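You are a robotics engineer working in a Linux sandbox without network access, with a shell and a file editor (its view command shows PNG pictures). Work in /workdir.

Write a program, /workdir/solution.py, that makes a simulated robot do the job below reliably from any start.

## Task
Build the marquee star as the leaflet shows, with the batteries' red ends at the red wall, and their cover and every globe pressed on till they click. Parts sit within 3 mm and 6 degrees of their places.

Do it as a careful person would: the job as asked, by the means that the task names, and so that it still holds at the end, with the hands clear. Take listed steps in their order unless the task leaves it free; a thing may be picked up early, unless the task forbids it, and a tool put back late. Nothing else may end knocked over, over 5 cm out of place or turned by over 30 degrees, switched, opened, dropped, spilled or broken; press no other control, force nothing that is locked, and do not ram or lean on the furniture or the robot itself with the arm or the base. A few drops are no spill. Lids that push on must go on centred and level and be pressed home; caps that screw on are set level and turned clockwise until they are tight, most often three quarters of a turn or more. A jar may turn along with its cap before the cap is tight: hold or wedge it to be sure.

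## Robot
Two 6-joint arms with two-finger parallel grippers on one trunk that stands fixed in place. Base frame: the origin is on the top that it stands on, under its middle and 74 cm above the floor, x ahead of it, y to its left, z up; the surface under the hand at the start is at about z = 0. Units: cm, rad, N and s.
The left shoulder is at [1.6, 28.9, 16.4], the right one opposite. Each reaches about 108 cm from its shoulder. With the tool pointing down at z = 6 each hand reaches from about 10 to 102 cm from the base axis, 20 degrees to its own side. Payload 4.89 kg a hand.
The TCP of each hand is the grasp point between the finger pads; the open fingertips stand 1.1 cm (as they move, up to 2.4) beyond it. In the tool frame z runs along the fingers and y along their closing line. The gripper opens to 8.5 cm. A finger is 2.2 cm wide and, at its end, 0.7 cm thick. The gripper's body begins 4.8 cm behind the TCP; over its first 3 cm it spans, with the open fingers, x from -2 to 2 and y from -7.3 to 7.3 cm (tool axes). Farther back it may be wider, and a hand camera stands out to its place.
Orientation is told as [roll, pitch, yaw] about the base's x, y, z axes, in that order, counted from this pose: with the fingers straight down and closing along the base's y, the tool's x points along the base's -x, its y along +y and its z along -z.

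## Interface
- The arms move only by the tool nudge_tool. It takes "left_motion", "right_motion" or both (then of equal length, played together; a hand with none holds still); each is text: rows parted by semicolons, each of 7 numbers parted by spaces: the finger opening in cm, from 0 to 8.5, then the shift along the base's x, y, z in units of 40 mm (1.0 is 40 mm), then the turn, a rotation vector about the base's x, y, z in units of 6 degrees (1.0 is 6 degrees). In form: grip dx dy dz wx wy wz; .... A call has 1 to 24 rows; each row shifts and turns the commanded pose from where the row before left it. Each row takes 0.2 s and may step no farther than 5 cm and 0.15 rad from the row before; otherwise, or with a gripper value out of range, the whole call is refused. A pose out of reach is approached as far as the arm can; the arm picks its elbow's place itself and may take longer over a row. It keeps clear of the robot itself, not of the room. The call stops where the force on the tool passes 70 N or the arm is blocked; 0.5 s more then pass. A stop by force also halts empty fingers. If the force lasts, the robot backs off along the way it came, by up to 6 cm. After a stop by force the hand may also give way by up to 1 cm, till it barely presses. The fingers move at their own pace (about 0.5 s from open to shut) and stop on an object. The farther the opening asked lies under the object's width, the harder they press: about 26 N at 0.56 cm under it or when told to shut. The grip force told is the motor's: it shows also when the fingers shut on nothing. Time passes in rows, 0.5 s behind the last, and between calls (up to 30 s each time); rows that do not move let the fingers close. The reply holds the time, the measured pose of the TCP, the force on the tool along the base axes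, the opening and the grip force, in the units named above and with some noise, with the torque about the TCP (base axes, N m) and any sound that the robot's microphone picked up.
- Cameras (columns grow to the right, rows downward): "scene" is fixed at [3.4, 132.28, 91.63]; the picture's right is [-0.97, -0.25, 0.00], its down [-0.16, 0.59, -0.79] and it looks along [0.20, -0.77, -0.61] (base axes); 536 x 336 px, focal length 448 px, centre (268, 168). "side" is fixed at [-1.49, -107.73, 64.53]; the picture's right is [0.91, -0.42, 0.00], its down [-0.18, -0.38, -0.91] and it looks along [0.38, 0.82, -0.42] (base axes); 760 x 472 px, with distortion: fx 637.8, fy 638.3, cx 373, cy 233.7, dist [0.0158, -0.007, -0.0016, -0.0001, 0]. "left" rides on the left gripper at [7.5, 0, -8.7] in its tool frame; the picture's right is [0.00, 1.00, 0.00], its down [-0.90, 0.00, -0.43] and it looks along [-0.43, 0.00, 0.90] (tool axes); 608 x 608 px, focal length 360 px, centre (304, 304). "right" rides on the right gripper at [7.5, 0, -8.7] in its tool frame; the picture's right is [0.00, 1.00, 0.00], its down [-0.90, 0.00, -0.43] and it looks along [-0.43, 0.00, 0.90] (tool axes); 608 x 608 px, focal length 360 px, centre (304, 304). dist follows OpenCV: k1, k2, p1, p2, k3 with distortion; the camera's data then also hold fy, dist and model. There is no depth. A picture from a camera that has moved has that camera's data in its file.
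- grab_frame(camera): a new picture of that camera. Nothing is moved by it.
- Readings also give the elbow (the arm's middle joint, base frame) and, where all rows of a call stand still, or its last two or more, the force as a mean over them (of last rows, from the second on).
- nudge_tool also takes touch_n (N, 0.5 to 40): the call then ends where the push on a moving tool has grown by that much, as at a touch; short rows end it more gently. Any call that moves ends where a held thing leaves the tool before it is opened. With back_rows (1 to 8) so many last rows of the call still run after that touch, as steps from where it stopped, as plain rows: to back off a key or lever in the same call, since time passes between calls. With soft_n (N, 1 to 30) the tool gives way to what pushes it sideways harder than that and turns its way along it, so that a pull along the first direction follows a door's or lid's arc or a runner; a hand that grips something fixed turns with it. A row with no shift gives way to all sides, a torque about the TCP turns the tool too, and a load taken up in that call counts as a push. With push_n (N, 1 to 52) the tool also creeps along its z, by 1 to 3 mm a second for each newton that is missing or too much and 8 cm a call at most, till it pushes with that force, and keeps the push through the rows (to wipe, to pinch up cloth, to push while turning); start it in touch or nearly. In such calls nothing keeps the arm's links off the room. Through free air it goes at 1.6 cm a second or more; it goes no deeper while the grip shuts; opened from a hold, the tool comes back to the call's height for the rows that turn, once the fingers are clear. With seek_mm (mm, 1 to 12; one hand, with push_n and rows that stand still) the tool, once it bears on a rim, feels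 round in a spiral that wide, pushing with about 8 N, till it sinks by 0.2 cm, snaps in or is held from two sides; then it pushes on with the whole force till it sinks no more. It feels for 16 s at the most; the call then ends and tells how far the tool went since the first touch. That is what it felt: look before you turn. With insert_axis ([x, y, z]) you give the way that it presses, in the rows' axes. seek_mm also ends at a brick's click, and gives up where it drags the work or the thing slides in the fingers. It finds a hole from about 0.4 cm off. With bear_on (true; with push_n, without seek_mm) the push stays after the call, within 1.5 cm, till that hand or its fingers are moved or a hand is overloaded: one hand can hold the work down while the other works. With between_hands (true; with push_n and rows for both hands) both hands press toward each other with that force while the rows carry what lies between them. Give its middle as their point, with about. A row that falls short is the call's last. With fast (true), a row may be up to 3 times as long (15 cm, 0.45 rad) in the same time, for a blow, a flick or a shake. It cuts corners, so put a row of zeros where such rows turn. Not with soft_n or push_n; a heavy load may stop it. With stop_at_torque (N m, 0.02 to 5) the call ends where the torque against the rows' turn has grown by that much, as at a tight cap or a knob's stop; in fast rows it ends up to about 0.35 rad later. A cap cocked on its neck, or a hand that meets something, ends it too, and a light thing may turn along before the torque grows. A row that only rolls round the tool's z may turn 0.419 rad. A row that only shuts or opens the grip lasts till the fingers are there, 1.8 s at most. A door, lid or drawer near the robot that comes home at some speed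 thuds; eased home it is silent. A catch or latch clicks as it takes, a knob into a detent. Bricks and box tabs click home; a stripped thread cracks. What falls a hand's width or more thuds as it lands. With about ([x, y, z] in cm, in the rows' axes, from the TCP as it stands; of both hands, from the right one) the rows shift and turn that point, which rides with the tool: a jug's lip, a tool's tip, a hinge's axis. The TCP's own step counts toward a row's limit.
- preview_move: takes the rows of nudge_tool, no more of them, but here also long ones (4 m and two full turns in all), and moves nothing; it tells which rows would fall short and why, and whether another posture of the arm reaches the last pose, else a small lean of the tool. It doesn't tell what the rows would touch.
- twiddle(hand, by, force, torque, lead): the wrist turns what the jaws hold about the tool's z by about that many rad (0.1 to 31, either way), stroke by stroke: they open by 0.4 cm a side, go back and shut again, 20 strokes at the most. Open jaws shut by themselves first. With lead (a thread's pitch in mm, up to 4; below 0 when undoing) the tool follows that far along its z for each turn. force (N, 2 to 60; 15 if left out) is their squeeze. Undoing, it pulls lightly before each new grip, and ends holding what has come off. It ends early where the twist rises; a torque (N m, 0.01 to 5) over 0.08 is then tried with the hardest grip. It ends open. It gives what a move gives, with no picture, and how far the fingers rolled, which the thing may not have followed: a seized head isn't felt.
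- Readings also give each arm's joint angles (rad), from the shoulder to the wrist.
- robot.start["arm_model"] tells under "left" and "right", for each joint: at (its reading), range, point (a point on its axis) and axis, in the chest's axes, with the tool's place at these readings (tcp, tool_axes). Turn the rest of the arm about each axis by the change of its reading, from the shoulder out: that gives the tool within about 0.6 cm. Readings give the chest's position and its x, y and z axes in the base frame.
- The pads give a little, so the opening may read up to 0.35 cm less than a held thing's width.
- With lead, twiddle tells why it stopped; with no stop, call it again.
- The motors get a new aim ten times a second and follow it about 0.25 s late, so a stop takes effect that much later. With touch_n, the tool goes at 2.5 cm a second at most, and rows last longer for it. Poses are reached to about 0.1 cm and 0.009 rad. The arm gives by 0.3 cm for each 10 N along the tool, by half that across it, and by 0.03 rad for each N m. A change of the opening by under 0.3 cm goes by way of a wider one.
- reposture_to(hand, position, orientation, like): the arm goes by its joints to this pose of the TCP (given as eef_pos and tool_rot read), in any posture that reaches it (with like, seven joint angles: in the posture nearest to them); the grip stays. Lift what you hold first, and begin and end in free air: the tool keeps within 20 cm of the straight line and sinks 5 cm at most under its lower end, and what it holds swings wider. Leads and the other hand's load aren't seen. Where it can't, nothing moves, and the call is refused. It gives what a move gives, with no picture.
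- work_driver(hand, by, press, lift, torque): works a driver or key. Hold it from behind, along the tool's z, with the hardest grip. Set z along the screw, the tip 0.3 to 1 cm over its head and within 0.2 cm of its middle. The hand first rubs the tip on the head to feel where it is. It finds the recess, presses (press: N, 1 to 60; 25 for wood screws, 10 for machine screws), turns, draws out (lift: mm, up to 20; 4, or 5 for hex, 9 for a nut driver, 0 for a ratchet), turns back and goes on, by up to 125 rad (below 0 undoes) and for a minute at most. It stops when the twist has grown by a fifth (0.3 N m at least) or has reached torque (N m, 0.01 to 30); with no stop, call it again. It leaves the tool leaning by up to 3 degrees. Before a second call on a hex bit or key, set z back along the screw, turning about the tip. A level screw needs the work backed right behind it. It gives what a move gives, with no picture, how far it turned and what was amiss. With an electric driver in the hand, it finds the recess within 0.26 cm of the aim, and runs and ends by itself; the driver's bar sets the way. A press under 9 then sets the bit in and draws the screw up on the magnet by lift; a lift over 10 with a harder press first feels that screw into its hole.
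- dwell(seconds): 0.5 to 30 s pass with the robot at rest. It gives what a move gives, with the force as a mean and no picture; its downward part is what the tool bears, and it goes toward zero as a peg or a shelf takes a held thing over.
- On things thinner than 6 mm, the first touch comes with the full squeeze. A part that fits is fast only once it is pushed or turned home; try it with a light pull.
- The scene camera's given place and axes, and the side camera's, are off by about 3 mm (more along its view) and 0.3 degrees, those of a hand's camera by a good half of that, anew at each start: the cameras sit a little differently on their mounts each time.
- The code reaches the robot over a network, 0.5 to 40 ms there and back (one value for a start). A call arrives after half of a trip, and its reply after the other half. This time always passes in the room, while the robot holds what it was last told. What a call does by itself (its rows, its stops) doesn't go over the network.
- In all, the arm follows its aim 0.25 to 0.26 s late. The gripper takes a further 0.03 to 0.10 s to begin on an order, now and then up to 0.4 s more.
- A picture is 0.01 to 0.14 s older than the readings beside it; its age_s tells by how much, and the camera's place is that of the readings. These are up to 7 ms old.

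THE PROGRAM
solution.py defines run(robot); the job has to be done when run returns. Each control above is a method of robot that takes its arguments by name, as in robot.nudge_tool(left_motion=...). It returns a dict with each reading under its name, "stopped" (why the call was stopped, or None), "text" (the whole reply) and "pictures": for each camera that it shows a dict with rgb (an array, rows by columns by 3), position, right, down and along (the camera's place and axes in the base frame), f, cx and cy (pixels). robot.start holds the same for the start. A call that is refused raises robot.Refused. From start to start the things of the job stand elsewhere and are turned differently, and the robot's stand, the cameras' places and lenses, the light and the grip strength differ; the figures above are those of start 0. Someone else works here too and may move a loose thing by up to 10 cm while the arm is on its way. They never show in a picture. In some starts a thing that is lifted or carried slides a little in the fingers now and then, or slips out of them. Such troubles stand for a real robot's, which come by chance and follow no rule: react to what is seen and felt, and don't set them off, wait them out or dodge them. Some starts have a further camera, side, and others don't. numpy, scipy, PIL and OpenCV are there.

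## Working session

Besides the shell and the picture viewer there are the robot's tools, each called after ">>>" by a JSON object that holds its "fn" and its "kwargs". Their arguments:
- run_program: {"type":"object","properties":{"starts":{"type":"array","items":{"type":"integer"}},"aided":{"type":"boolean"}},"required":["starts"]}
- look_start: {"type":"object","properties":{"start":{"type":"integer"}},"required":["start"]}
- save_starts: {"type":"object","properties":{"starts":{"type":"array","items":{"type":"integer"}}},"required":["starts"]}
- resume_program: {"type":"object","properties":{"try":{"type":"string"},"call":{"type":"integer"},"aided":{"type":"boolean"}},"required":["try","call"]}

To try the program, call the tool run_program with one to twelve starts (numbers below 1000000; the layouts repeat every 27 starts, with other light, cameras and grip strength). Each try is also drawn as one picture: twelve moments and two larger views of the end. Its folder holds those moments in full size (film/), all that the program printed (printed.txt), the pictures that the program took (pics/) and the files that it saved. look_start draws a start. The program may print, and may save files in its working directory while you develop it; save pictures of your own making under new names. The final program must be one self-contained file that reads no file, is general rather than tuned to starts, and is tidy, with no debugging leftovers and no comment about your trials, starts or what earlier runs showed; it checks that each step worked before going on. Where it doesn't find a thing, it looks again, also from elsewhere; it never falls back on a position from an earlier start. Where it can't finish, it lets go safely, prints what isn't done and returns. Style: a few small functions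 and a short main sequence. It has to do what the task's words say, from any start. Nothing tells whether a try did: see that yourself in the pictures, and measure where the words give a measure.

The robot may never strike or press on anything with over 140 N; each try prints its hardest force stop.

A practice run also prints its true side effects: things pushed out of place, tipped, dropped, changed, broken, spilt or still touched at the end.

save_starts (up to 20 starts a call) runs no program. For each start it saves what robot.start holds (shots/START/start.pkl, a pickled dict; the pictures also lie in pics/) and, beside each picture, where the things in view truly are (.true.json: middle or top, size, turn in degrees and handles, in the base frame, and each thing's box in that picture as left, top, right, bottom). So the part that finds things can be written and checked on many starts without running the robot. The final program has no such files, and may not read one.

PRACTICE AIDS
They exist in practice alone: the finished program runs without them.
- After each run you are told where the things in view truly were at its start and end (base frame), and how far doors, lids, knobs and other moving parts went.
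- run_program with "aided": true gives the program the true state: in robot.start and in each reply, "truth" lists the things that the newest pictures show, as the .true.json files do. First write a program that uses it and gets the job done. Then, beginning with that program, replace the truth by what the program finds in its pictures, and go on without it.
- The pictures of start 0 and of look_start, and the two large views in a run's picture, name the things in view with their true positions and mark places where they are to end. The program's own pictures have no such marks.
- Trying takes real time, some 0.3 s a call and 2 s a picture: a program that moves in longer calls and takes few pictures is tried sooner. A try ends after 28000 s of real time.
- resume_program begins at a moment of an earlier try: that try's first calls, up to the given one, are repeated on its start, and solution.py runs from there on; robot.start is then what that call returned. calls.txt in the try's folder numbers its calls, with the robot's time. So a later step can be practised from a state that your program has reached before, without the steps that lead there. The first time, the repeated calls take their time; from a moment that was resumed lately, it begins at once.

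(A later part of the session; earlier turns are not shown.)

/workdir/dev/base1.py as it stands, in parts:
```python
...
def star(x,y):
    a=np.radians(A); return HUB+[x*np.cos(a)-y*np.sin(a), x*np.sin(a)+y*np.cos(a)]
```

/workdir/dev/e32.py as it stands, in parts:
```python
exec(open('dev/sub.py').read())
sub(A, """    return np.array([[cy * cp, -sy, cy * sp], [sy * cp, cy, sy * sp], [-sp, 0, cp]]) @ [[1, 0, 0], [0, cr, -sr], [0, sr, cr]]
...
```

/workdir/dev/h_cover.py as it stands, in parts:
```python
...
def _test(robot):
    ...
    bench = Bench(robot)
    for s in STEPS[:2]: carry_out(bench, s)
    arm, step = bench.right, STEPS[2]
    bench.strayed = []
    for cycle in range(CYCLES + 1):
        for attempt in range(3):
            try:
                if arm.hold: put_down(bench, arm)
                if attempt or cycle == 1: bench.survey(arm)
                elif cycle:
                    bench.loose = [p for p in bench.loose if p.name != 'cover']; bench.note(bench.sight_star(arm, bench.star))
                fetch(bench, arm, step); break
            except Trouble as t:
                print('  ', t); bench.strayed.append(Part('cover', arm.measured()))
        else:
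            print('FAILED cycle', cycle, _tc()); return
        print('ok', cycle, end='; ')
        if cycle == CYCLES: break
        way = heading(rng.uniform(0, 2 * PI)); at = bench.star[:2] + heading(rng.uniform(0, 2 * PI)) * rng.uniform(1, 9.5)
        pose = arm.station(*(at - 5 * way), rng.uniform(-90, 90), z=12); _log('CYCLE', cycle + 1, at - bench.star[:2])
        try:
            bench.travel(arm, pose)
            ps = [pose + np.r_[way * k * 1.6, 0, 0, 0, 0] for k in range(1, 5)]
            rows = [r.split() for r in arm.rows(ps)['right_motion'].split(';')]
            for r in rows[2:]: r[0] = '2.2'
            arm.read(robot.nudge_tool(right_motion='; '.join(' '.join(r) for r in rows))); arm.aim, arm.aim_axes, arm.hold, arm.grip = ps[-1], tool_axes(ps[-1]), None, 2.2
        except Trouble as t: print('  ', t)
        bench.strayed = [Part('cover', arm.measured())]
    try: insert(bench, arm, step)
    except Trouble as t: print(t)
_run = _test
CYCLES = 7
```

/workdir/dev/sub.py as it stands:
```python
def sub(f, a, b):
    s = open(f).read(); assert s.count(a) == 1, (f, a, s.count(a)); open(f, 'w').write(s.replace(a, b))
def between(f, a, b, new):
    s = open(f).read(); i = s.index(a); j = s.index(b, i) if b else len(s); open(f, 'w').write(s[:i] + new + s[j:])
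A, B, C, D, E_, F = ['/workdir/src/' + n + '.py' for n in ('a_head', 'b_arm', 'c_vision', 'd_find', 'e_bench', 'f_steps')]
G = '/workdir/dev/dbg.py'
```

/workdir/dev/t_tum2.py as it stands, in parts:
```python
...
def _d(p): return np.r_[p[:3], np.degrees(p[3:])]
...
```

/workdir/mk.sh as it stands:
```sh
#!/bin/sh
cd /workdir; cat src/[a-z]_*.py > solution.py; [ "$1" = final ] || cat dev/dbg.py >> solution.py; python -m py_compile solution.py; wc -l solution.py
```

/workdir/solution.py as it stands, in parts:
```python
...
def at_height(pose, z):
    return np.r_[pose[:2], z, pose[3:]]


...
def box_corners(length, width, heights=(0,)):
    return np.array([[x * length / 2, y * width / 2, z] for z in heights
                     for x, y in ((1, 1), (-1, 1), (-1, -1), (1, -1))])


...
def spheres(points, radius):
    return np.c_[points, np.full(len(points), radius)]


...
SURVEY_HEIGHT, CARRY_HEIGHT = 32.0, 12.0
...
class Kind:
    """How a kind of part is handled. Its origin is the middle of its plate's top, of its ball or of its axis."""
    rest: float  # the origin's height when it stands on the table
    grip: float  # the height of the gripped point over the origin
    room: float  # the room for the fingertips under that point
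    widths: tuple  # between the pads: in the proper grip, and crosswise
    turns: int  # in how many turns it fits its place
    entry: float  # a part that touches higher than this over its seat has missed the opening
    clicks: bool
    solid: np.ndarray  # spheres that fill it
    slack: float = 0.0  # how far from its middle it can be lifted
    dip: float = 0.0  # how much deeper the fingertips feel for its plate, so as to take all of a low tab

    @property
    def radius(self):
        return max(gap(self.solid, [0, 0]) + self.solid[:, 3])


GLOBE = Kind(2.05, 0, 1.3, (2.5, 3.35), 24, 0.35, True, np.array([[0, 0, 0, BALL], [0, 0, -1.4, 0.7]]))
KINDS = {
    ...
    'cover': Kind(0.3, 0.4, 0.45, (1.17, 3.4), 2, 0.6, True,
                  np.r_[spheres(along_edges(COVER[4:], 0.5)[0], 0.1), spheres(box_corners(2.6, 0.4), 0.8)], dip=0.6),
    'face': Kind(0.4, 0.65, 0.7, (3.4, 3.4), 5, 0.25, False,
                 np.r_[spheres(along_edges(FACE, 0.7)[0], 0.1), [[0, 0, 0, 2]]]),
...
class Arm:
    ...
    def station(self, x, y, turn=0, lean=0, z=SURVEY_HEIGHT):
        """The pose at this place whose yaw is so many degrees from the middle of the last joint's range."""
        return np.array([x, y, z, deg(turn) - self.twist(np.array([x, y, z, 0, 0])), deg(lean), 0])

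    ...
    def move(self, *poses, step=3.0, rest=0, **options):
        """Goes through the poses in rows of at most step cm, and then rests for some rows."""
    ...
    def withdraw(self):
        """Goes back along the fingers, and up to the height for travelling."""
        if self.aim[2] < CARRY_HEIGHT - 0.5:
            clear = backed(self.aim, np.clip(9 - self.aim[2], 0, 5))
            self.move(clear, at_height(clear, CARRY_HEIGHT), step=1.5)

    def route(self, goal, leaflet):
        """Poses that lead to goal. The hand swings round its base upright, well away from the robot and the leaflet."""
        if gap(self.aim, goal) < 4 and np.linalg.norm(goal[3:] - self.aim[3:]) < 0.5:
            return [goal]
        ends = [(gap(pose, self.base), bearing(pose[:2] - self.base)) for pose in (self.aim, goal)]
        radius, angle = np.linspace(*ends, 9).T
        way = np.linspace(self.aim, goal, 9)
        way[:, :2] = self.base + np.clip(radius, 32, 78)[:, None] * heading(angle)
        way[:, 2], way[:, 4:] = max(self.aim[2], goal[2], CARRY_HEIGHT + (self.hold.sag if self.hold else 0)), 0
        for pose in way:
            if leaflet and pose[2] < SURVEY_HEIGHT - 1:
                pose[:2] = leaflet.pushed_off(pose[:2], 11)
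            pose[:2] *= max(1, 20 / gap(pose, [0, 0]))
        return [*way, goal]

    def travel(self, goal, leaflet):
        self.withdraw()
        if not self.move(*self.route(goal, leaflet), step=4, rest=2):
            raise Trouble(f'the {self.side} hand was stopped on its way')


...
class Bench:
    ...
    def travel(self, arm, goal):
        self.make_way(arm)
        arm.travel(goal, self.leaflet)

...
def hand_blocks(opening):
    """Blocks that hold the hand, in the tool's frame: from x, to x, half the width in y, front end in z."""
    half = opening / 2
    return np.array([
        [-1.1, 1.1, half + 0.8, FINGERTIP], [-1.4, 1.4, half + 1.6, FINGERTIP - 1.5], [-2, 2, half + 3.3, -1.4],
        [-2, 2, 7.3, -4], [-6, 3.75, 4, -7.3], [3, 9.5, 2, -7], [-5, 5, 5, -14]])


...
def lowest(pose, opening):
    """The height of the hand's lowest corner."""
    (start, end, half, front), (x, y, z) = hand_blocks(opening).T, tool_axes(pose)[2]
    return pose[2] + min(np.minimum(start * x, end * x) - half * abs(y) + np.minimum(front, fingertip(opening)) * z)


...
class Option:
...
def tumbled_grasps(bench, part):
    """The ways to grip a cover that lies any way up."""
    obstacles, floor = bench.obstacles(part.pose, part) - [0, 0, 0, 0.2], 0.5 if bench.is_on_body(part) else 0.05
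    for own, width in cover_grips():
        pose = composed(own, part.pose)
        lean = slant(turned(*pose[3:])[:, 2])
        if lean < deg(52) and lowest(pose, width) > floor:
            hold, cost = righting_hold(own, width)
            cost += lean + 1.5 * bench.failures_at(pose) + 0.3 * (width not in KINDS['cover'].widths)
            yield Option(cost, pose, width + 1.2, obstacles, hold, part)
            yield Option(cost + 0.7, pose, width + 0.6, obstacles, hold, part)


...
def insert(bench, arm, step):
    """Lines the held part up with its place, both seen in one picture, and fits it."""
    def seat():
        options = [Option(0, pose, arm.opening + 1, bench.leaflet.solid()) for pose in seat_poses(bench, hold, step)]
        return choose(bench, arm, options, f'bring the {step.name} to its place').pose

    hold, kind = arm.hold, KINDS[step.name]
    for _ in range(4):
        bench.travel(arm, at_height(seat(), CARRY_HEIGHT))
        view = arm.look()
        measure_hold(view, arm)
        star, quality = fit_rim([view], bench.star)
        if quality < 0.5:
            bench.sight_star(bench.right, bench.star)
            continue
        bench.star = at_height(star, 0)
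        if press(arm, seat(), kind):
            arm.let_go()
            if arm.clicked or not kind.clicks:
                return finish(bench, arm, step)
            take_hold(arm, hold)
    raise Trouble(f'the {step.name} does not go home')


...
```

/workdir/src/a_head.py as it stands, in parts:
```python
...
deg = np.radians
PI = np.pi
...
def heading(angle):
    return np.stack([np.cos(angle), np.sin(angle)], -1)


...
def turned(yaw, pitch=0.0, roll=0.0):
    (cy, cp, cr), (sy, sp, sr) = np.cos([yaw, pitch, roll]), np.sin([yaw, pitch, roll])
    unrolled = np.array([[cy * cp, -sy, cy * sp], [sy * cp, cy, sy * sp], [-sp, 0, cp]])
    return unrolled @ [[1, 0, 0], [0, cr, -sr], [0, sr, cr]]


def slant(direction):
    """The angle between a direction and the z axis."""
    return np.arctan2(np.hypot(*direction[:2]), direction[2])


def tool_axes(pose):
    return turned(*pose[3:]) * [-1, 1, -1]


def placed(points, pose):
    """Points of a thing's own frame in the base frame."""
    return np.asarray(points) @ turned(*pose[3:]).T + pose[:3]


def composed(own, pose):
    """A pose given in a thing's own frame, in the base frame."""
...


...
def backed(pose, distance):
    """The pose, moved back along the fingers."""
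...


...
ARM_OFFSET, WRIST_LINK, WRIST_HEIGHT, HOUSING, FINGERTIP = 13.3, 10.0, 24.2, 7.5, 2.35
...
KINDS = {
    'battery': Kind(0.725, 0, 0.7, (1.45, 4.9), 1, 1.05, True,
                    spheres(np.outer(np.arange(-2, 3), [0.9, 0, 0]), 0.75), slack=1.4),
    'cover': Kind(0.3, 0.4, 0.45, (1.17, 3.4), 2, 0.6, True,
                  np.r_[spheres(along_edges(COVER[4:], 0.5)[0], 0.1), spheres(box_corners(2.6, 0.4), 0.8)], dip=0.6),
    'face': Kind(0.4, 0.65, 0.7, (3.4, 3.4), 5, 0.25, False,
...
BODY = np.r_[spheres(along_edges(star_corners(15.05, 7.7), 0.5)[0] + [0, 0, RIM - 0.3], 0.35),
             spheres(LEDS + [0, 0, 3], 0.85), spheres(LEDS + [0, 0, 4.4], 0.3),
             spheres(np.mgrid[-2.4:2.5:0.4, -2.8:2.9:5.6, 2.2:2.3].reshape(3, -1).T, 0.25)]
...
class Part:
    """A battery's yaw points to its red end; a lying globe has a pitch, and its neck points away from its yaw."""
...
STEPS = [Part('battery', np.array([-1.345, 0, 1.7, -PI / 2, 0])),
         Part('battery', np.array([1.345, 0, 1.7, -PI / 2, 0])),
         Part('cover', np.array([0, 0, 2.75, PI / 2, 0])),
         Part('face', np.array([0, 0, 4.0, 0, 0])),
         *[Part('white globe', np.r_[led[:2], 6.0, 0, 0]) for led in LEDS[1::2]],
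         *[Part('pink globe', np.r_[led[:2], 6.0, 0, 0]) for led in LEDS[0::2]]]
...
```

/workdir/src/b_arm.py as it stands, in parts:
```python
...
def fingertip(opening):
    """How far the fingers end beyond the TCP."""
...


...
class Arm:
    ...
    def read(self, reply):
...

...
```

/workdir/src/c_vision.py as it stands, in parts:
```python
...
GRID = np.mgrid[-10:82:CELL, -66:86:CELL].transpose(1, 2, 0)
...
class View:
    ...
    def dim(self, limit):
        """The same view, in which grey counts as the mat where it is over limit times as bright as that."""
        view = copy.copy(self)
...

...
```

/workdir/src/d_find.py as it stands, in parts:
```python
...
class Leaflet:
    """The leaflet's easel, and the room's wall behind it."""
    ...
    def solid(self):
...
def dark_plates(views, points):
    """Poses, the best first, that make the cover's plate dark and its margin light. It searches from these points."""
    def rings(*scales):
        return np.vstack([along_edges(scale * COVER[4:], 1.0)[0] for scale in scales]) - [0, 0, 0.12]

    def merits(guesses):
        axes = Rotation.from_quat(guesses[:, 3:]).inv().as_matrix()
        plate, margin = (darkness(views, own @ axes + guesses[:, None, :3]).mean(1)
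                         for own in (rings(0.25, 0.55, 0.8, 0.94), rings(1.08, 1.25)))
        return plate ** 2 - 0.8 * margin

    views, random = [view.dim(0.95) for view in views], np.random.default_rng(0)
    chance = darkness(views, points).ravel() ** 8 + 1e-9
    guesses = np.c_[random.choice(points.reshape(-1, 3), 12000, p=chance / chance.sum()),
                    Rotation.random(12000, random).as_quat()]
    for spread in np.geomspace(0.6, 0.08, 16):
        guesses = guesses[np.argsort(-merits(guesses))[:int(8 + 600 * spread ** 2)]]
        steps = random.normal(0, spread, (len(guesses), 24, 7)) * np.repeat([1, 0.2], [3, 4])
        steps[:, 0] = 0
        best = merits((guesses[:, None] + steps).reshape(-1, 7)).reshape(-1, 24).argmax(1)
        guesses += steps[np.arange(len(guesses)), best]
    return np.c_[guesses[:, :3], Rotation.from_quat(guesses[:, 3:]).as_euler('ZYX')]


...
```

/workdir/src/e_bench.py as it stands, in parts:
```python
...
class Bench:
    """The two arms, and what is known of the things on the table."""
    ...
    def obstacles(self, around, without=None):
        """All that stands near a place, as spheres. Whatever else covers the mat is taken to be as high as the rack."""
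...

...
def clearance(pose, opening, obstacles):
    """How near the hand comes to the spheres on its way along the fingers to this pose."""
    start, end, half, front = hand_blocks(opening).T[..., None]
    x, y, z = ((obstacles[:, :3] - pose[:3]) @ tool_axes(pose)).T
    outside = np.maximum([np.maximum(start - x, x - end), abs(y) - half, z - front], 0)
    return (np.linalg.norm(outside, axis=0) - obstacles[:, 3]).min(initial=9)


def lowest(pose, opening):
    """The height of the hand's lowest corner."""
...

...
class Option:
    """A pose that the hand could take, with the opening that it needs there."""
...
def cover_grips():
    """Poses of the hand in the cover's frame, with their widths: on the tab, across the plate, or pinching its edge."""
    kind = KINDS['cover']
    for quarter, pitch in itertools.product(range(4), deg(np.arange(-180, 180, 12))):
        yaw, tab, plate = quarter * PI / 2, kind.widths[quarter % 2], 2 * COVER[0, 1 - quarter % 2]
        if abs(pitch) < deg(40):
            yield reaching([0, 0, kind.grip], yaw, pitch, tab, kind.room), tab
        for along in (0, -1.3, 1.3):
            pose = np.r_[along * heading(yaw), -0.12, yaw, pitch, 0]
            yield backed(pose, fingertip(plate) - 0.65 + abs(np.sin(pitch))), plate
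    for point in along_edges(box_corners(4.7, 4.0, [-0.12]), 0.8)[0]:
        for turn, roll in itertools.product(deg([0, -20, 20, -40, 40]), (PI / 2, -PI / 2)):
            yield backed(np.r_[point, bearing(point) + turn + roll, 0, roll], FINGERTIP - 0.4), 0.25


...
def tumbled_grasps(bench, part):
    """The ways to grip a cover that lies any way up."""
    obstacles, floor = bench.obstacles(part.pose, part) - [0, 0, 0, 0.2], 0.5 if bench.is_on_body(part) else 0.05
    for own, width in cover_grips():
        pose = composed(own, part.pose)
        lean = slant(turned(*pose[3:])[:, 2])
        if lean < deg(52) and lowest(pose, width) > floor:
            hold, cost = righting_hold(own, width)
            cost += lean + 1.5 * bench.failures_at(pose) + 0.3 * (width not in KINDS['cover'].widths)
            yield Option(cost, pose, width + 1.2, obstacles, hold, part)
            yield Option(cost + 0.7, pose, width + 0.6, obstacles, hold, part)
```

```bash
cd /workdir && cat > dev/t_tum4.py <<'EOF'
import sys; sys.argv=sys.argv[:1]
exec(open('/workdir/dev/t_tum2.py').read())
cases=[([39.5,19.7,2.4,62.2,14,153.5],[37.25,14.55,-3.4]),([37.6,12.4,1.38,11,0,180],[35.15,6.3,-1]),([32.1,7.4,2.7,-122.9,-45.7,-179.3],[37.85,4.65,2.1]),([18.5,10.4,2.2,1.4,-28,179.3],[23.3,14.45,1.3])]
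def fine(pose, opening, obs):
    half=opening/2
    B=np.array([[-1.1,1.1,half+.72,2.35],[-1.1,1.1,half+1,1.35],[-1.3,1.3,half+1.3,0.5],[-1.4,1.4,half+1.6,-0.4],[-2,2,half+3.3,-1.4],[-2,2,7.3,-4]])
    B[:5,3]-=FINGERTIP-fingertip(opening)
    s,e,h,fr=B.T[...,None]
    x,y,z=((obs[:,:3]-pose[:3])@tool_axes(pose)).T
    out=np.maximum([np.maximum(s-x,x-e),np.maximum(abs(y)-h,(half-abs(y))*(fr>-2)),z-fr],0)
    return (np.linalg.norm(out,axis=0)-obs[:,3]).min()
for p,s in cases:
    p=np.r_[p[:3],deg(p[3:])]; star=np.r_[s[:2],0,deg(s[2]),0]
    obs=np.vstack([np.c_[placed(BODY[:,:3],star),BODY[:,3]]]+[np.c_[placed(placed(KINDS['battery'].solid[:,:3],st.pose),star),KINDS['battery'].solid[:,3]] for st in STEPS[:2]])
    R=[]
    for q,pitch,along,roll,yw in itertools.product(range(2),deg(np.arange(-180,180,12)),np.arange(-3,3.1,.6),deg([0,-12,12,-24,24]),deg([0,-15,15])):
        yaw=q*PI/2+yw; w=(5.2,5.9)[q]*np.cos(roll)/np.cos(yw)+2.2*abs(np.tan(yw))
        own=backed(np.r_[along*heading(yaw),-.12,yaw,pitch,roll],fingertip(w)-.55+abs(np.sin(pitch))-w/2*abs(np.sin(roll)))
        pose=composed(own,p)
        if slant(turned(*pose[3:])[:,2])<deg(52) and lowest(pose,w)>.45:
            R.append((fine(pose,w+.5,obs),clearance(pose,w+.6,obs),q,np.degrees(pitch),along,np.degrees(roll),np.degrees(yw)))
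    R=np.array(sorted(R,reverse=True)); print(p[:3]); print(R[:3]); print(R[(R[:,5]==0)&(R[:,6]==0)][:2])
EOF
python dev/t_tum4.py
```

```text
[39.5 19.7  2.4]
[[   0.01   -0.85    0.   -144.     -2.4   -12.     15.  ]
 [  -0.04   -0.85    1.    108.      3.    -12.    -15.  ]
 [  -0.05   -0.81    1.    108.      3.      0.     15.  ]]
[[  -0.23   -0.4     1.    108.      3.      0.      0.  ]
 [  -0.25   -0.27    0.   -144.     -3.      0.      0.  ]]
[37.6  12.4   1.38]
[[  -0.21   -0.85    1.   -168.     -3.      0.     15.  ]
 [  -0.25   -0.8     1.    168.      1.8     0.    -15.  ]
 [  -0.25   -0.85    1.    144.      3.      0.      0.  ]]
[[ -0.25  -0.85   1.   144.     3.     0.     0.  ]
 [ -0.35  -0.35   0.   156.     3.     0.     0.  ]]
[32.1  7.4  2.7]
[[  1.09  -0.3    0.   108.     3.     0.   -15.  ]
 [  1.08  -0.3    0.   120.     3.     0.   -15.  ]
 [  1.    -0.3    0.    96.     3.     0.   -15.  ]]
[[  0.56  -0.29   0.   108.     3.     0.     0.  ]
 [  0.54  -0.15   0.   120.     3.     0.     0.  ]]
[18.5 10.4  2.2]
[[  0.56  -0.59   0.   108.     3.     0.   -15.  ]
 [  0.48  -0.5    0.   120.     3.     0.   -15.  ]
 [  0.23  -0.85   0.   108.     2.4    0.   -15.  ]]
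[[ -0.28  -0.78   0.   108.     3.     0.     0.  ]
 [ -0.35  -0.35   0.   168.     1.8    0.     0.  ]]
```

```bash
cd /workdir && python - <<'EOF'
exec(open('dev/sub.py').read())
sub(D, "[view.dim(0.95) for view in views]", "[view.dim(limit) for view in views for limit in (0.65, 0.95)]")
sub(E_, '''    outside = np.maximum([np.maximum(start - x, x - end), abs(y) - half, z - front], 0)
''', '''    between = (opening / 2 - 0.3) * (front > -2)
    outside = np.maximum([np.maximum(start - x, x - end), np.maximum(between - abs(y), abs(y) - half), z - front], 0)
''')
sub(E_, "for along in (0, -1.3, 1.3):", "for along in (0, -1.2, 1.2, np.copysign(2.2, pitch)):")
sub(E_, '''            yield Option(cost, pose, width + 1.2, obstacles, hold, part)
            yield Option(cost + 0.7, pose, width + 0.6, obstacles, hold, part)
''', '''            for extra, play, brushing in ((0, 1.2, 0.2), (0.7, 0.6, 0.2), (8, 0.6, 0.8)):
                yield Option(cost + extra, pose, width + play, obstacles - [0, 0, 0, brushing], hold, part)
''')
sub(E_, "bench.obstacles(part.pose, part) - [0, 0, 0, 0.2], 0.5 if", "bench.obstacles(part.pose, part), 0.5 if")
sub(E_, '"""The ways to grip a cover that lies any way up."""', '"""The ways to grip a cover that lies any way up. As a last resort, the fingers feel their way past the body."""')
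EOF
cat > dev/t_tum4.py <<'EOF'
import sys; sys.argv=sys.argv[:1]
exec(open('/workdir/dev/t_tum2.py').read())
cases=[([39.5,19.7,2.4,62.2,14,153.5],[37.25,14.55,-3.4]),([37.6,12.4,1.38,11,0,180],[35.15,6.3,-1]),([32.1,7.4,2.7,-122.9,-45.7,-179.3],[37.85,4.65,2.1]),([18.5,10.4,2.2,1.4,-28,179.3],[23.3,14.45,1.3])]
b = Bench.__new__(Bench); b.leaflet=Leaflet(np.array([58,10,0,0,0.]),78); b.done=STEPS[:2]; b.loose=[]; b.strayed=[]; b.free=np.ones(GRID.shape[:2],np.uint8)
for p,s in cases:
    b.star=np.r_[s[:2],0,deg(s[2]),0]; part=Part('cover',np.r_[p[:3],deg(p[3:])],1,True)
    t=time.time(); O=list(tumbled_grasps(b, part)); out=[]
    for o in O:
        r=clearance(o.pose,o.opening,o.obstacles)
        if r>=0: out.append((o.cost+14*max(0,.6-r)**2, r, o))
    out.sort(key=lambda x:x[0]); print(p,len(O), len(out), '%.1fs'%(time.time()-t))
    for c,r,o in out[:6:2]: print('  %.2f clear %.2f'%(c,r), _d(o.pose), o.hold.width, np.degrees(o.hold.lean), '%.2f'%o.hold.rest, o.hold.offset)
EOF
python dev/t_tum4.py; grep -h -B3 "cover left" runs/0{28,32,33,39}*/trace.txt | grep -E "nudge|shut" | cut -c1-200
```

```text
[39.5, 19.7, 2.4, 62.2, 14, 153.5] 273 33 0.2s
  9.94 clear 0.45 [ 41.31  19.42   4.77 146.76 -20.83  15.  ] 5.9 [56.  0.] 2.58 [-0.71 -0.    2.91]
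  9.94 clear 0.45 [ 41.31  19.42   4.77 -33.24  20.83 -15.  ] 5.9 [-56.   0.] 2.58 [ 0.71 -0.    2.91]
  10.04 clear 0.45 [ 40.99  19.36   3.96 -41.63  43.79 -19.58] 5.9 [-45.   0.] 2.43 [-0.11 -0.    2.18]
[37.6, 12.4, 1.38, 11, 0, 180] 408 62 0.2s
  10.33 clear 0.45 [ 37.1   14.99   2.8  101.    48.     0.  ] 5.9 [-56.   0.] 2.58 [0.71 0.   2.91]
  10.64 clear 0.39 [  34.9    11.88    2.89 -169.     48.      0.  ] 5.2 [-56.   0.] 2.92 [0.71 0.   3.05]
  10.64 clear 0.39 [41.28 13.12  2.89 11.   48.   -0.  ] 5.2 [-56.   0.] 2.92 [ 1.38 -0.    3.8 ]
[32.1, 7.4, 2.7, -122.9, -45.7, -179.3] 333 99 0.1s
  9.54 clear 0.45 [31.63  6.71  5.72 57.62 -2.3  -0.49] 5.2 [56.  0.] 2.92 [-0.71  0.    3.05]
  9.54 clear 0.45 [  31.63    6.71    5.72 -122.38    2.3     0.49] 5.2 [-56.   0.] 2.92 [ 0.71 -0.    3.05]
  9.68 clear 0.45 [ 31.13   5.92   5.7   57.84 -26.3   -0.55] 5.2 [45.  0.] 2.74 [-0.26  0.    3.47]
[18.5, 10.4, 2.2, 1.4, -28, 179.3] 183 37 0.1s
  9.84 clear 0.45 [  21.1    10.48    5.3  -179.15  -20.      0.66] 5.2 [56.  0.] 2.92 [-1.38  0.    3.8 ]
  9.99 clear 0.45 [  21.09   10.47    4.52 -179.53  -44.      0.86] 5.2 [45.  0.] 2.74 [-0.26  0.    3.47]
  9.99 clear 0.45 [21.09 10.47  4.52  0.47 44.   -0.86] 5.2 [-45.   0.] 2.74 [0.26 0.   3.47]
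 171  283    nudge r {'touch_n': 5} [ 45.15 -47.02   2.81] F [ 0.3  0.4 -0.2] op 2.36  
 172  284    shut 1.2 [ 45.15 -47.02   2.81]
 175  290    nudge r {} [ 44.16 -11.48  12.18] F [ 0.3 -0.1 -0.3] op 0.0 stopped in row 14 (right hand): the held thing left the tool; the comm 
 129  224    nudge r {'touch_n': 5} [ 16.09 -18.95   2.87] F [ 0.  -0.6  1.2] op 2.39  
 130  225    shut 1.21 [ 15.97 -18.96   2.86]
 133  230    nudge r {} [24.68 -1.89 12.13] F [-0.2 -0.6  0.6] op 0.0 stopped in row 15 (right hand): the held thing left the tool; the comm 
 215  401    nudge r {'touch_n': 3} [ 39.04 -32.69   2.64] F [ 0.6 -0.2  0. ] op 2.4 stopped in row 11 (right hand): the force on the tool changed by as mu 
 217  403    shut 1.18 [ 39.07 -32.66   2.76]
 220  408    nudge r {} [41.06 -4.63 11.83] F [ 0.7 -0.6  0.1] op 0.0 stopped in row 12 (right hand): the held thing left the tool; the comm heard: thud
 157  261    nudge r {'touch_n': 3} [ 13.97 -19.48   2.81] F [-0.4  0.1  0. ] op 2.36 stopped in row 12 (right hand): the force on the tool changed by as mu 
 159  262    shut 1.21 [ 13.9  -19.59   2.95]
 185  297    nudge r {'touch_n': 3} [ 48.96 -31.09   2.65] F [ 0.6 -0.4  0.5] op 2.38 stopped in row 11 (right hand): the force on the tool changed by as mu 
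 187  299    shut 1.2 [ 48.95 -30.98   2.73]
 190  305    nudge r {} [35.63  6.13 12.08] F [0.4 0.1 0.1] op 0.0 stopped in row 19 (right hand): the held thing left the tool; the comm 
 584 1153    shut 3.65 [34.22  8.43  7.47]
 587 1157    nudge r {} [23.21 15.49 12.99] F [0.9 0.2 0.5] op 0.02 stopped in row 9 (right hand): the held thing left the tool; the comma 
 227  386    shut 1.18 [ 49.96 -39.82   2.71]
 229  391    nudge r {} [42.81 -7.56 12.23] F [ 0.   1.  -0.3] op 0.01 stopped in row 14 (right hand): the held thing left the tool; the comm 
```

```bash
cd /workdir && python - <<'EOF'
exec(open('dev/sub.py').read())
sub(E_, '''    outside = np.maximum([np.maximum(start - x, x - end), np.maximum(between - abs(y), abs(y) - half), z - front], 0)
    return (np.linalg.norm(outside, axis=0) - obstacles[:, 3]).min(initial=9)
''', '''    beyond = np.array([np.maximum(start - x, x - end), np.maximum(between - abs(y), abs(y) - half), z - front])
    distance = np.linalg.norm(np.maximum(beyond, 0), axis=0) + np.minimum(beyond.max(0), 0)
    return (distance - obstacles[:, 3]).min(initial=9)
''')
sub(E_, "(8, 0.6, 0.8)", "(8, 0.6, 0.7)")
EOF
python dev/t_tum4.py
```

```text
[39.5, 19.7, 2.4, 62.2, 14, 153.5] 273 1 0.1s
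  14.50 clear 0.02 [ 42.84  18.65   4.92 -41.63  43.79 -19.58] 5.9 [-45.   0.] 2.43 [ 0.57 -0.    4.27]
[37.6, 12.4, 1.38, 11, 0, 180] 408 2 0.2s
  18.84 clear 0.00 [  34.33   11.76    3.06 -169.     36.      0.  ] 5.2 [36. -0.] 0.80 [1.71 0.   3.32]
[32.1, 7.4, 2.7, -122.9, -45.7, -179.3] 333 39 0.1s
  11.09 clear 0.23 [31.63  6.71  5.72 57.62 -2.3  -0.49] 5.2 [56.  0.] 2.92 [-0.71  0.    3.05]
  12.46 clear 0.14 [ 29.72   5.6    5.72 129.62  17.98 -47.24] 0.25 [-0. 45.] 2.84 [-0.81  0.12  4.17]
  13.17 clear 0.08 [ 31.84   7.02   4.92  57.73 -14.3   -0.5 ] 5.2 [45.  0.] 2.91 [0.1  0.   2.27]
[18.5, 10.4, 2.2, 1.4, -28, 179.3] 183 9 0.1s
  13.46 clear 0.07 [  21.1    10.48    5.3  -179.15  -20.      0.66] 5.2 [56.  0.] 2.92 [-1.38  0.    3.8 ]
  13.60 clear 0.07 [21.98 10.5   4.99  0.47 44.   -0.86] 5.2 [-45.   0.] 2.74 [0.57 0.   4.42]
  13.65 clear 0.07 [21.55 10.49  5.21  0.69 32.   -0.73] 5.2 [-45.   0.] 2.91 [1.   0.   4.17]
```

```bash
cd /workdir && python - <<'EOF'
exec(open('dev/sub.py').read())
sub(E_, '''    half = opening / 2
    return np.array([
        [-1.1, 1.1, half + 0.8, FINGERTIP], [-1.4, 1.4, half + 1.6, FINGERTIP - 1.5], [-2, 2, half + 3.3, -1.4],
        [-2, 2, 7.3, -4], [-6, 3.75, 4, -7.3], [3, 9.5, 2, -7], [-5, 5, 5, -14]])
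''', '''    half, tip = opening / 2, max(fingertip(opening), fingertip(opening - 1))
    return np.array([[-1.1, 1.1, half + 0.8, tip], [-1.4, 1.4, half + 1.6, tip - 1.5], [-2, 2, half + 3.3, tip - 3.75],
                     [-2, 2, 7.3, -4], [-6, 3.75, 4, -7.3], [3, 9.5, 2, -7], [-5, 5, 5, -14]])
''')
sub(E_, "(front > -2)", "(front > -3)")
sub(E_, "np.minimum(front, fingertip(opening)) * z)", "front * z)")
sub(E_, "lowest(pose, width) > floor", "lowest(pose, width + 1) > floor")
sub(A, "so as to take all of a low tab\n", "so as to take all of a low tab\n    carry: float = CARRY_HEIGHT  # the hand's height on the way with it\n")
sub(A, "spheres(box_corners(2.6, 0.4), 0.8)], dip=0.6),", "spheres(box_corners(2.6, 0.4), 0.8)],\n                  dip=0.6, carry=8.6),")
sub(B, '''    @property
    def sag(self):
        """How much lower than usual the part may hang when the hand is upright."""
        return KINDS[self.name].radius * np.sin(np.hypot(*self.lean)) + max(0, self.offset[2] - FINGERTIP)
''', '''    @property
    def carry(self):
        """The hand's height on the way. A part that is gripped askew hangs lower, and needs more."""
        sag = KINDS[self.name].radius * np.sin(np.hypot(*self.lean)) + max(0, self.offset[2] - FINGERTIP)
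        return KINDS[self.name].carry if self.ready else CARRY_HEIGHT + sag
''')
sub(B, "CARRY_HEIGHT + (self.hold.sag if self.hold else 0)), 0", "self.hold.carry if self.hold else CARRY_HEIGHT), 0")
sub(B, '''        if self.aim[2] < CARRY_HEIGHT - 0.5:
            clear = backed(self.aim, np.clip(9 - self.aim[2], 0, 5))
            self.move(clear, at_height(clear, CARRY_HEIGHT), step=1.5)
''', '''        height = self.hold.carry if self.hold else CARRY_HEIGHT
        if self.aim[2] < height - 0.5:
            clear = backed(self.aim, np.clip(9 - self.aim[2], 0, 5))
            self.move(clear, at_height(clear, height), step=1.5)
''')
sub(F, '''        bench.travel(arm, at_height(seat(), CARRY_HEIGHT))
''', '''        above = at_height(seat(), CARRY_HEIGHT)
        for height in sorted({hold.carry, CARRY_HEIGHT}):
            bench.travel(arm, at_height(above, height))
''')
H='/workdir/dev/h_cover.py'
sub(H, "pose = arm.station(*(at - 5 * way), rng.uniform(-90, 90), z=12)", "v = rng.uniform(1.5, 3.5); pose = arm.station(*(at - 3 * v * way), rng.uniform(-90, 90), z=8.6)")
sub(H, "way * k * 1.6", "way * k * v")
sub(H, "way = heading(rng.uniform(0, 2 * PI)); at = bench.star[:2] + heading(rng.uniform(0, 2 * PI)) * rng.uniform(1, 9.5)", "way = heading(rng.uniform(0.9, 2.3)); at = bench.star[:2] - way * rng.uniform(2.5, 8)")
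sub(H, "if attempt or cycle == 1:", "if attempt:")
sub(H, "CYCLES = 7", "CYCLES = 6")
EOF
python dev/t_tum4.py; ./mk.sh; cat dev/h_cover.py >> solution.py
```

```text
[39.5, 19.7, 2.4, 62.2, 14, 153.5] 219 3 0.1s
  14.28 clear 0.03 [ 42.52  18.88   5.12 -36.9   32.38 -16.65] 5.9 [-45.   0.] 2.58 [ 1.   -0.    4.03]
  14.50 clear 0.02 [ 42.84  18.65   4.92 -41.63  43.79 -19.58] 5.9 [-45.   0.] 2.43 [ 0.57 -0.    4.27]
[37.6, 12.4, 1.38, 11, 0, 180] 408 2 0.2s
  18.84 clear 0.00 [  34.33   11.76    3.06 -169.     36.      0.  ] 5.2 [36. -0.] 0.80 [1.71 0.   3.32]
[32.1, 7.4, 2.7, -122.9, -45.7, -179.3] 333 39 0.1s
  10.82 clear 0.26 [31.25  6.12  6.44 57.62 -2.3  -0.49] 5.2 [56.  0.] 2.92 [-1.38  0.    3.8 ]
  10.91 clear 0.27 [  31.      5.73    6.49 -122.27   14.3     0.5 ] 5.2 [-45.   0.] 2.91 [1.   0.   4.17]
  11.04 clear 0.25 [  30.75    5.34    6.41 -122.16   26.3     0.55] 5.2 [-45.   0.] 2.74 [0.57 0.   4.42]
[18.5, 10.4, 2.2, 1.4, -28, 179.3] 183 13 0.1s
  13.46 clear 0.07 [  21.1    10.48    5.3  -179.15  -20.      0.66] 5.2 [56.  0.] 2.92 [-1.38  0.    3.8 ]
  13.60 clear 0.07 [21.98 10.5   4.99  0.47 44.   -0.86] 5.2 [-45.   0.] 2.74 [0.57 0.   4.42]
  13.65 clear 0.07 [21.55 10.49  5.21  0.69 32.   -0.73] 5.2 [-45.   0.] 2.91 [1.   0.   4.17]
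1367 solution.py
```

>>> {"fn": "run_program", "kwargs": {"starts": [304,305,306,307], "aided": true}}

```text
start 304: the program ran to its end; ended at 1038 s after 542 calls; force stops 0; side effects: none; picture: runs/040_start304/film.png
truly, at the start (base frame, cm): marquee star middle [37.9, 14.0, 2.4], turned 7.0 degrees; star face middle [37.0, 52.7, 0.9], turned 5.0 degrees; green battery middle [8.8, -16.0, 0.7], turned -124.0 degrees; green battery middle [12.7, 10.0, 0.7], turned -84.0 degrees; battery cover middle [21.7, -25.7, 0.5], turned -151.0 degrees; pink globe middle [25.9, -5.0, 2.2], turned -53.0 degrees; white globe middle [19.7, -16.6, 1.6], turned -161.0 degrees; pink globe middle [35.3, -21.3, 2.2], turned -84.0 degrees; white globe middle [34.9, -16.6, 2.2], turned -84.0 degrees; pink globe middle [39.4, -6.5, 2.2], turned -84.0 degrees; white globe middle [31.7, -38.5, 1.6], turned -37.0 degrees; pink globe middle [43.4, -11.0, 1.6], turned 61.0 degrees; white globe middle [40.8, -20.8, 2.2], turned -84.0 degrees; pink globe middle [50.7, -25.2, 1.6], turned -134.0 degrees; white globe middle [40.3, -16.0, 2.2], turned -84.0 degrees; star leaflet middle [67.5, 18.8, 13.3], turned -85.0 degrees
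truly, at the end (base frame, cm): marquee star middle [37.9, 13.7, 2.4], turned 8.0 degrees; star face middle [37.0, 52.7, 0.9], turned 5.0 degrees; green battery middle [37.9, 13.6, 1.7], turned 8.0 degrees; green battery middle [38.3, 10.8, 1.7], turned 8.0 degrees; battery cover middle [38.1, 12.2, 3.0], turned 7.0 degrees; pink globe middle [25.9, -5.0, 2.2], turned -53.0 degrees; white globe middle [19.7, -16.6, 1.6], turned -161.0 degrees; pink globe middle [35.3, -21.3, 2.2], turned -84.0 degrees; white globe middle [34.9, -16.6, 2.2], turned -84.0 degrees; pink globe middle [39.6, -7.3, 2.1], turned -110.0 degrees; white globe middle [31.7, -38.5, 1.6], turned -37.0 degrees; pink globe middle [43.4, -11.0, 1.6], turned 61.0 degrees; white globe middle [40.8, -20.8, 2.2], turned -84.0 degrees; pink globe middle [50.7, -25.2, 1.6], turned -134.0 degrees; white globe middle [40.3, -16.0, 2.2], turned -84.0 degrees; battery rest middle [23.1, -8.0, 0.5], turned -90.0 degrees
Fitting a battery: the fingers missed the battery.
ok 0; ok 1; ok 2; ok 3; ok 4; ok 5; ok 6;

start 305: the program ran to its end; ended at 782 s after 418 calls; force stops 0; side effects: none; picture: runs/040_start305/film.png
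truly, at the start (base frame, cm): marquee star middle [32.4, 21.3, 2.4], turned -94.0 degrees; star face middle [30.8, 60.5, 0.9], turned -59.0 degrees; green battery middle [8.0, 13.9, 0.7], turned 109.0 degrees; green battery middle [6.5, -12.8, 0.7], turned -119.0 degrees; battery cover middle [12.1, -21.1, 0.5], turned -3.0 degrees; pink globe middle [27.8, -2.1, 2.2], turned -90.0 degrees; white globe middle [27.8, -6.9, 2.2], turned -90.0 degrees; pink globe middle [27.8, -16.5, 2.2], turned -90.0 degrees; white globe middle [27.8, -11.7, 2.2], turned -90.0 degrees; pink globe middle [40.2, -3.2, 1.6], turned 18.0 degrees; white globe middle [32.1, -32.1, 1.6], turned -79.0 degrees; pink globe middle [33.3, -6.9, 2.2], turned -90.0 degrees; white globe middle [33.3, -16.5, 2.2], turned -90.0 degrees; pink globe middle [47.0, -15.9, 1.6], turned -33.0 degrees; white globe middle [47.9, -8.6, 1.6], turned 156.0 degrees; star leaflet middle [60.8, 22.7, 13.3], turned -91.0 degrees
truly, at the end (base frame, cm): marquee star middle [32.1, 21.2, 2.4], turned -94.0 degrees; star face middle [30.8, 60.5, 0.9], turned -59.0 degrees; green battery middle [29.2, 21.4, 1.7], turned -94.0 degrees; green battery middle [32.0, 21.2, 1.7], turned -94.0 degrees; battery cover middle [37.0, 10.5, 2.6], turned 77.0 degrees; pink globe middle [27.8, -2.1, 2.2], turned -90.0 degrees; white globe middle [27.8, -6.9, 2.2], turned -90.0 degrees; pink globe middle [27.8, -16.5, 2.2], turned -90.0 degrees; white globe middle [27.8, -11.7, 2.2], turned -90.0 degrees; pink globe middle [40.2, -3.2, 1.6], turned 18.0 degrees; white globe middle [32.1, -32.1, 1.6], turned -79.0 degrees; pink globe middle [33.3, -6.9, 2.2], turned -90.0 degrees; white globe middle [33.3, -16.5, 2.2], turned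 -90.0 degrees; pink globe middle [47.0, -15.9, 1.6], turned -33.0 degrees; white globe middle [47.9, -8.6, 1.6], turned 156.0 degrees; star leaflet middle [60.8, 22.7, 13.3], turned -91.0 degrees
ok 0; ok 1; ok 2; ok 3;    there is no way to grip a cover
   there is no way to grip a cover
   there is no way to grip a cover
FAILED cycle 4 [37.0, 10.5, 2.6] y77.0 t63

start 306: the program ran to its end; ended at 1333 s after 677 calls; force stops 0; side effects: none; picture: runs/040_start306/film.png
truly, at the start (base frame, cm): marquee star middle [31.0, 19.3, 2.4], turned -81.0 degrees; star face middle [32.9, 56.5, 0.9], turned 16.0 degrees; green battery middle [44.6, -14.4, 0.7], turned -136.0 degrees; green battery middle [10.4, 19.7, 0.7], turned -124.0 degrees; battery cover middle [13.3, -13.7, 0.5], turned 21.0 degrees; pink globe middle [26.5, -1.7, 2.2], turned -91.0 degrees; white globe middle [26.4, -6.5, 2.2], turned -91.0 degrees; pink globe middle [26.3, -16.1, 2.2], turned -91.0 degrees; white globe middle [26.3, -11.3, 2.2], turned -91.0 degrees; pink globe middle [37.8, -1.2, 1.6], turned -49.0 degrees; white globe middle [25.2, -27.6, 1.6], turned 131.0 degrees; pink globe middle [44.3, -5.8, 1.6], turned -12.0 degrees; white globe middle [31.8, -16.2, 2.2], turned -91.0 degrees; pink globe middle [45.7, -23.5, 1.6], turned 178.0 degrees; white globe middle [31.8, -11.4, 2.2], turned -91.0 degrees; star leaflet middle [61.0, 6.3, 13.3], turned -85.0 degrees
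truly, at the end (base frame, cm): marquee star middle [30.8, 19.2, 2.4], turned -81.0 degrees; star face middle [32.9, 56.5, 0.9], turned 16.0 degrees; green battery middle [30.7, 19.2, 1.7], turned -81.0 degrees; green battery middle [28.0, 18.7, 1.7], turned -81.0 degrees; battery cover middle [29.4, 19.0, 3.0], turned 99.0 degrees; pink globe middle [26.5, -1.7, 2.2], turned -91.0 degrees; white globe middle [26.4, -6.5, 2.2], turned -91.0 degrees; pink globe middle [26.3, -16.1, 2.2], turned -91.0 degrees; white globe middle [26.3, -11.3, 2.2], turned -91.0 degrees; pink globe middle [37.8, -1.2, 1.6], turned -49.0 degrees; white globe middle [25.2, -27.6, 1.6], turned 131.0 degrees; pink globe middle [44.3, -5.8, 1.6], turned -12.0 degrees; white globe middle [31.8, -16.2, 2.2], turned -91.0 degrees; pink globe middle [45.7, -23.5, 1.6], turned 178.0 degrees; white globe middle [31.8, -11.4, 2.2], turned -91.0 degrees; battery rest middle [18.1, -3.0, 0.5], turned -90.0 degrees
   the fingers missed the cover
ok 0;    the cover left the fingers
ok 1;    the cover left the fingers
ok 2; ok 3; ok 4; ok 5;    the cover left the fingers
ok 6;

start 307: the program ran to its end; ended at 1094 s after 585 calls; force stops 0; side effects: none; picture: runs/040_start307/film.png
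truly, at the start (base frame, cm): marquee star middle [31.3, -5.1, 2.4], turned -94.0 degrees; star face middle [35.2, 29.4, 0.9], turned 15.0 degrees; green battery middle [15.3, -49.1, 0.7], turned -122.0 degrees; green battery middle [4.0, -27.0, 0.7], turned -16.0 degrees; battery cover middle [21.9, -39.5, 0.5], turned -180.0 degrees; pink globe middle [29.7, -23.8, 1.2], turned -148.0 degrees; white globe middle [32.8, -31.9, 2.2], turned -90.0 degrees; pink globe middle [32.8, -41.5, 2.2], turned -90.0 degrees; white globe middle [28.2, -41.4, 1.6], turned -126.0 degrees; pink globe middle [45.5, -26.8, 1.6], turned 157.0 degrees; white globe middle [34.4, -51.5, 1.2], turned -42.0 degrees; pink globe middle [38.3, -31.9, 2.2], turned -90.0 degrees; white globe middle [54.1, -45.1, 1.6], turned -14.0 degrees; pink globe middle [26.4, -47.2, 1.6], turned 164.0 degrees; white globe middle [42.7, -39.3, 1.6], turned 135.0 degrees; star leaflet middle [63.8, -16.7, 13.3], turned -106.0 degrees
truly, at the end (base frame, cm): marquee star middle [31.0, -4.8, 2.4], turned -94.0 degrees; star face middle [35.2, 29.4, 0.9], turned 15.0 degrees; green battery middle [30.9, -4.8, 1.7], turned -94.0 degrees; green battery middle [28.2, -4.6, 1.7], turned -94.0 degrees; battery cover middle [23.4, -17.1, 0.5], turned 0.0 degrees; pink globe middle [29.7, -23.8, 1.2], turned -148.0 degrees; white globe middle [32.8, -31.9, 2.2], turned -90.0 degrees; pink globe middle [32.8, -41.5, 2.2], turned -90.0 degrees; white globe middle [28.2, -41.4, 1.6], turned -126.0 degrees; pink globe middle [45.5, -26.8, 1.6], turned 157.0 degrees; white globe middle [34.4, -51.5, 1.2], turned -42.0 degrees; pink globe middle [38.3, -31.9, 2.2], turned -90.0 degrees; white globe middle [54.1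, -45.1, 1.6], turned -14.0 degrees; pink globe middle [26.4, -47.2, 1.6], turned 164.0 degrees; white globe middle [42.7, -39.3, 1.6], turned 135.0 degrees; battery rest middle [19.6, -26.6, 0.5], turned -103.0 degrees
ok 0; ok 1; ok 2; ok 3; ok 4;    the fingers missed the cover
   the fingers missed the cover
   the fingers missed the cover
FAILED cycle 5 [23.4, -17.1, 0.5] y0.0 t180
```

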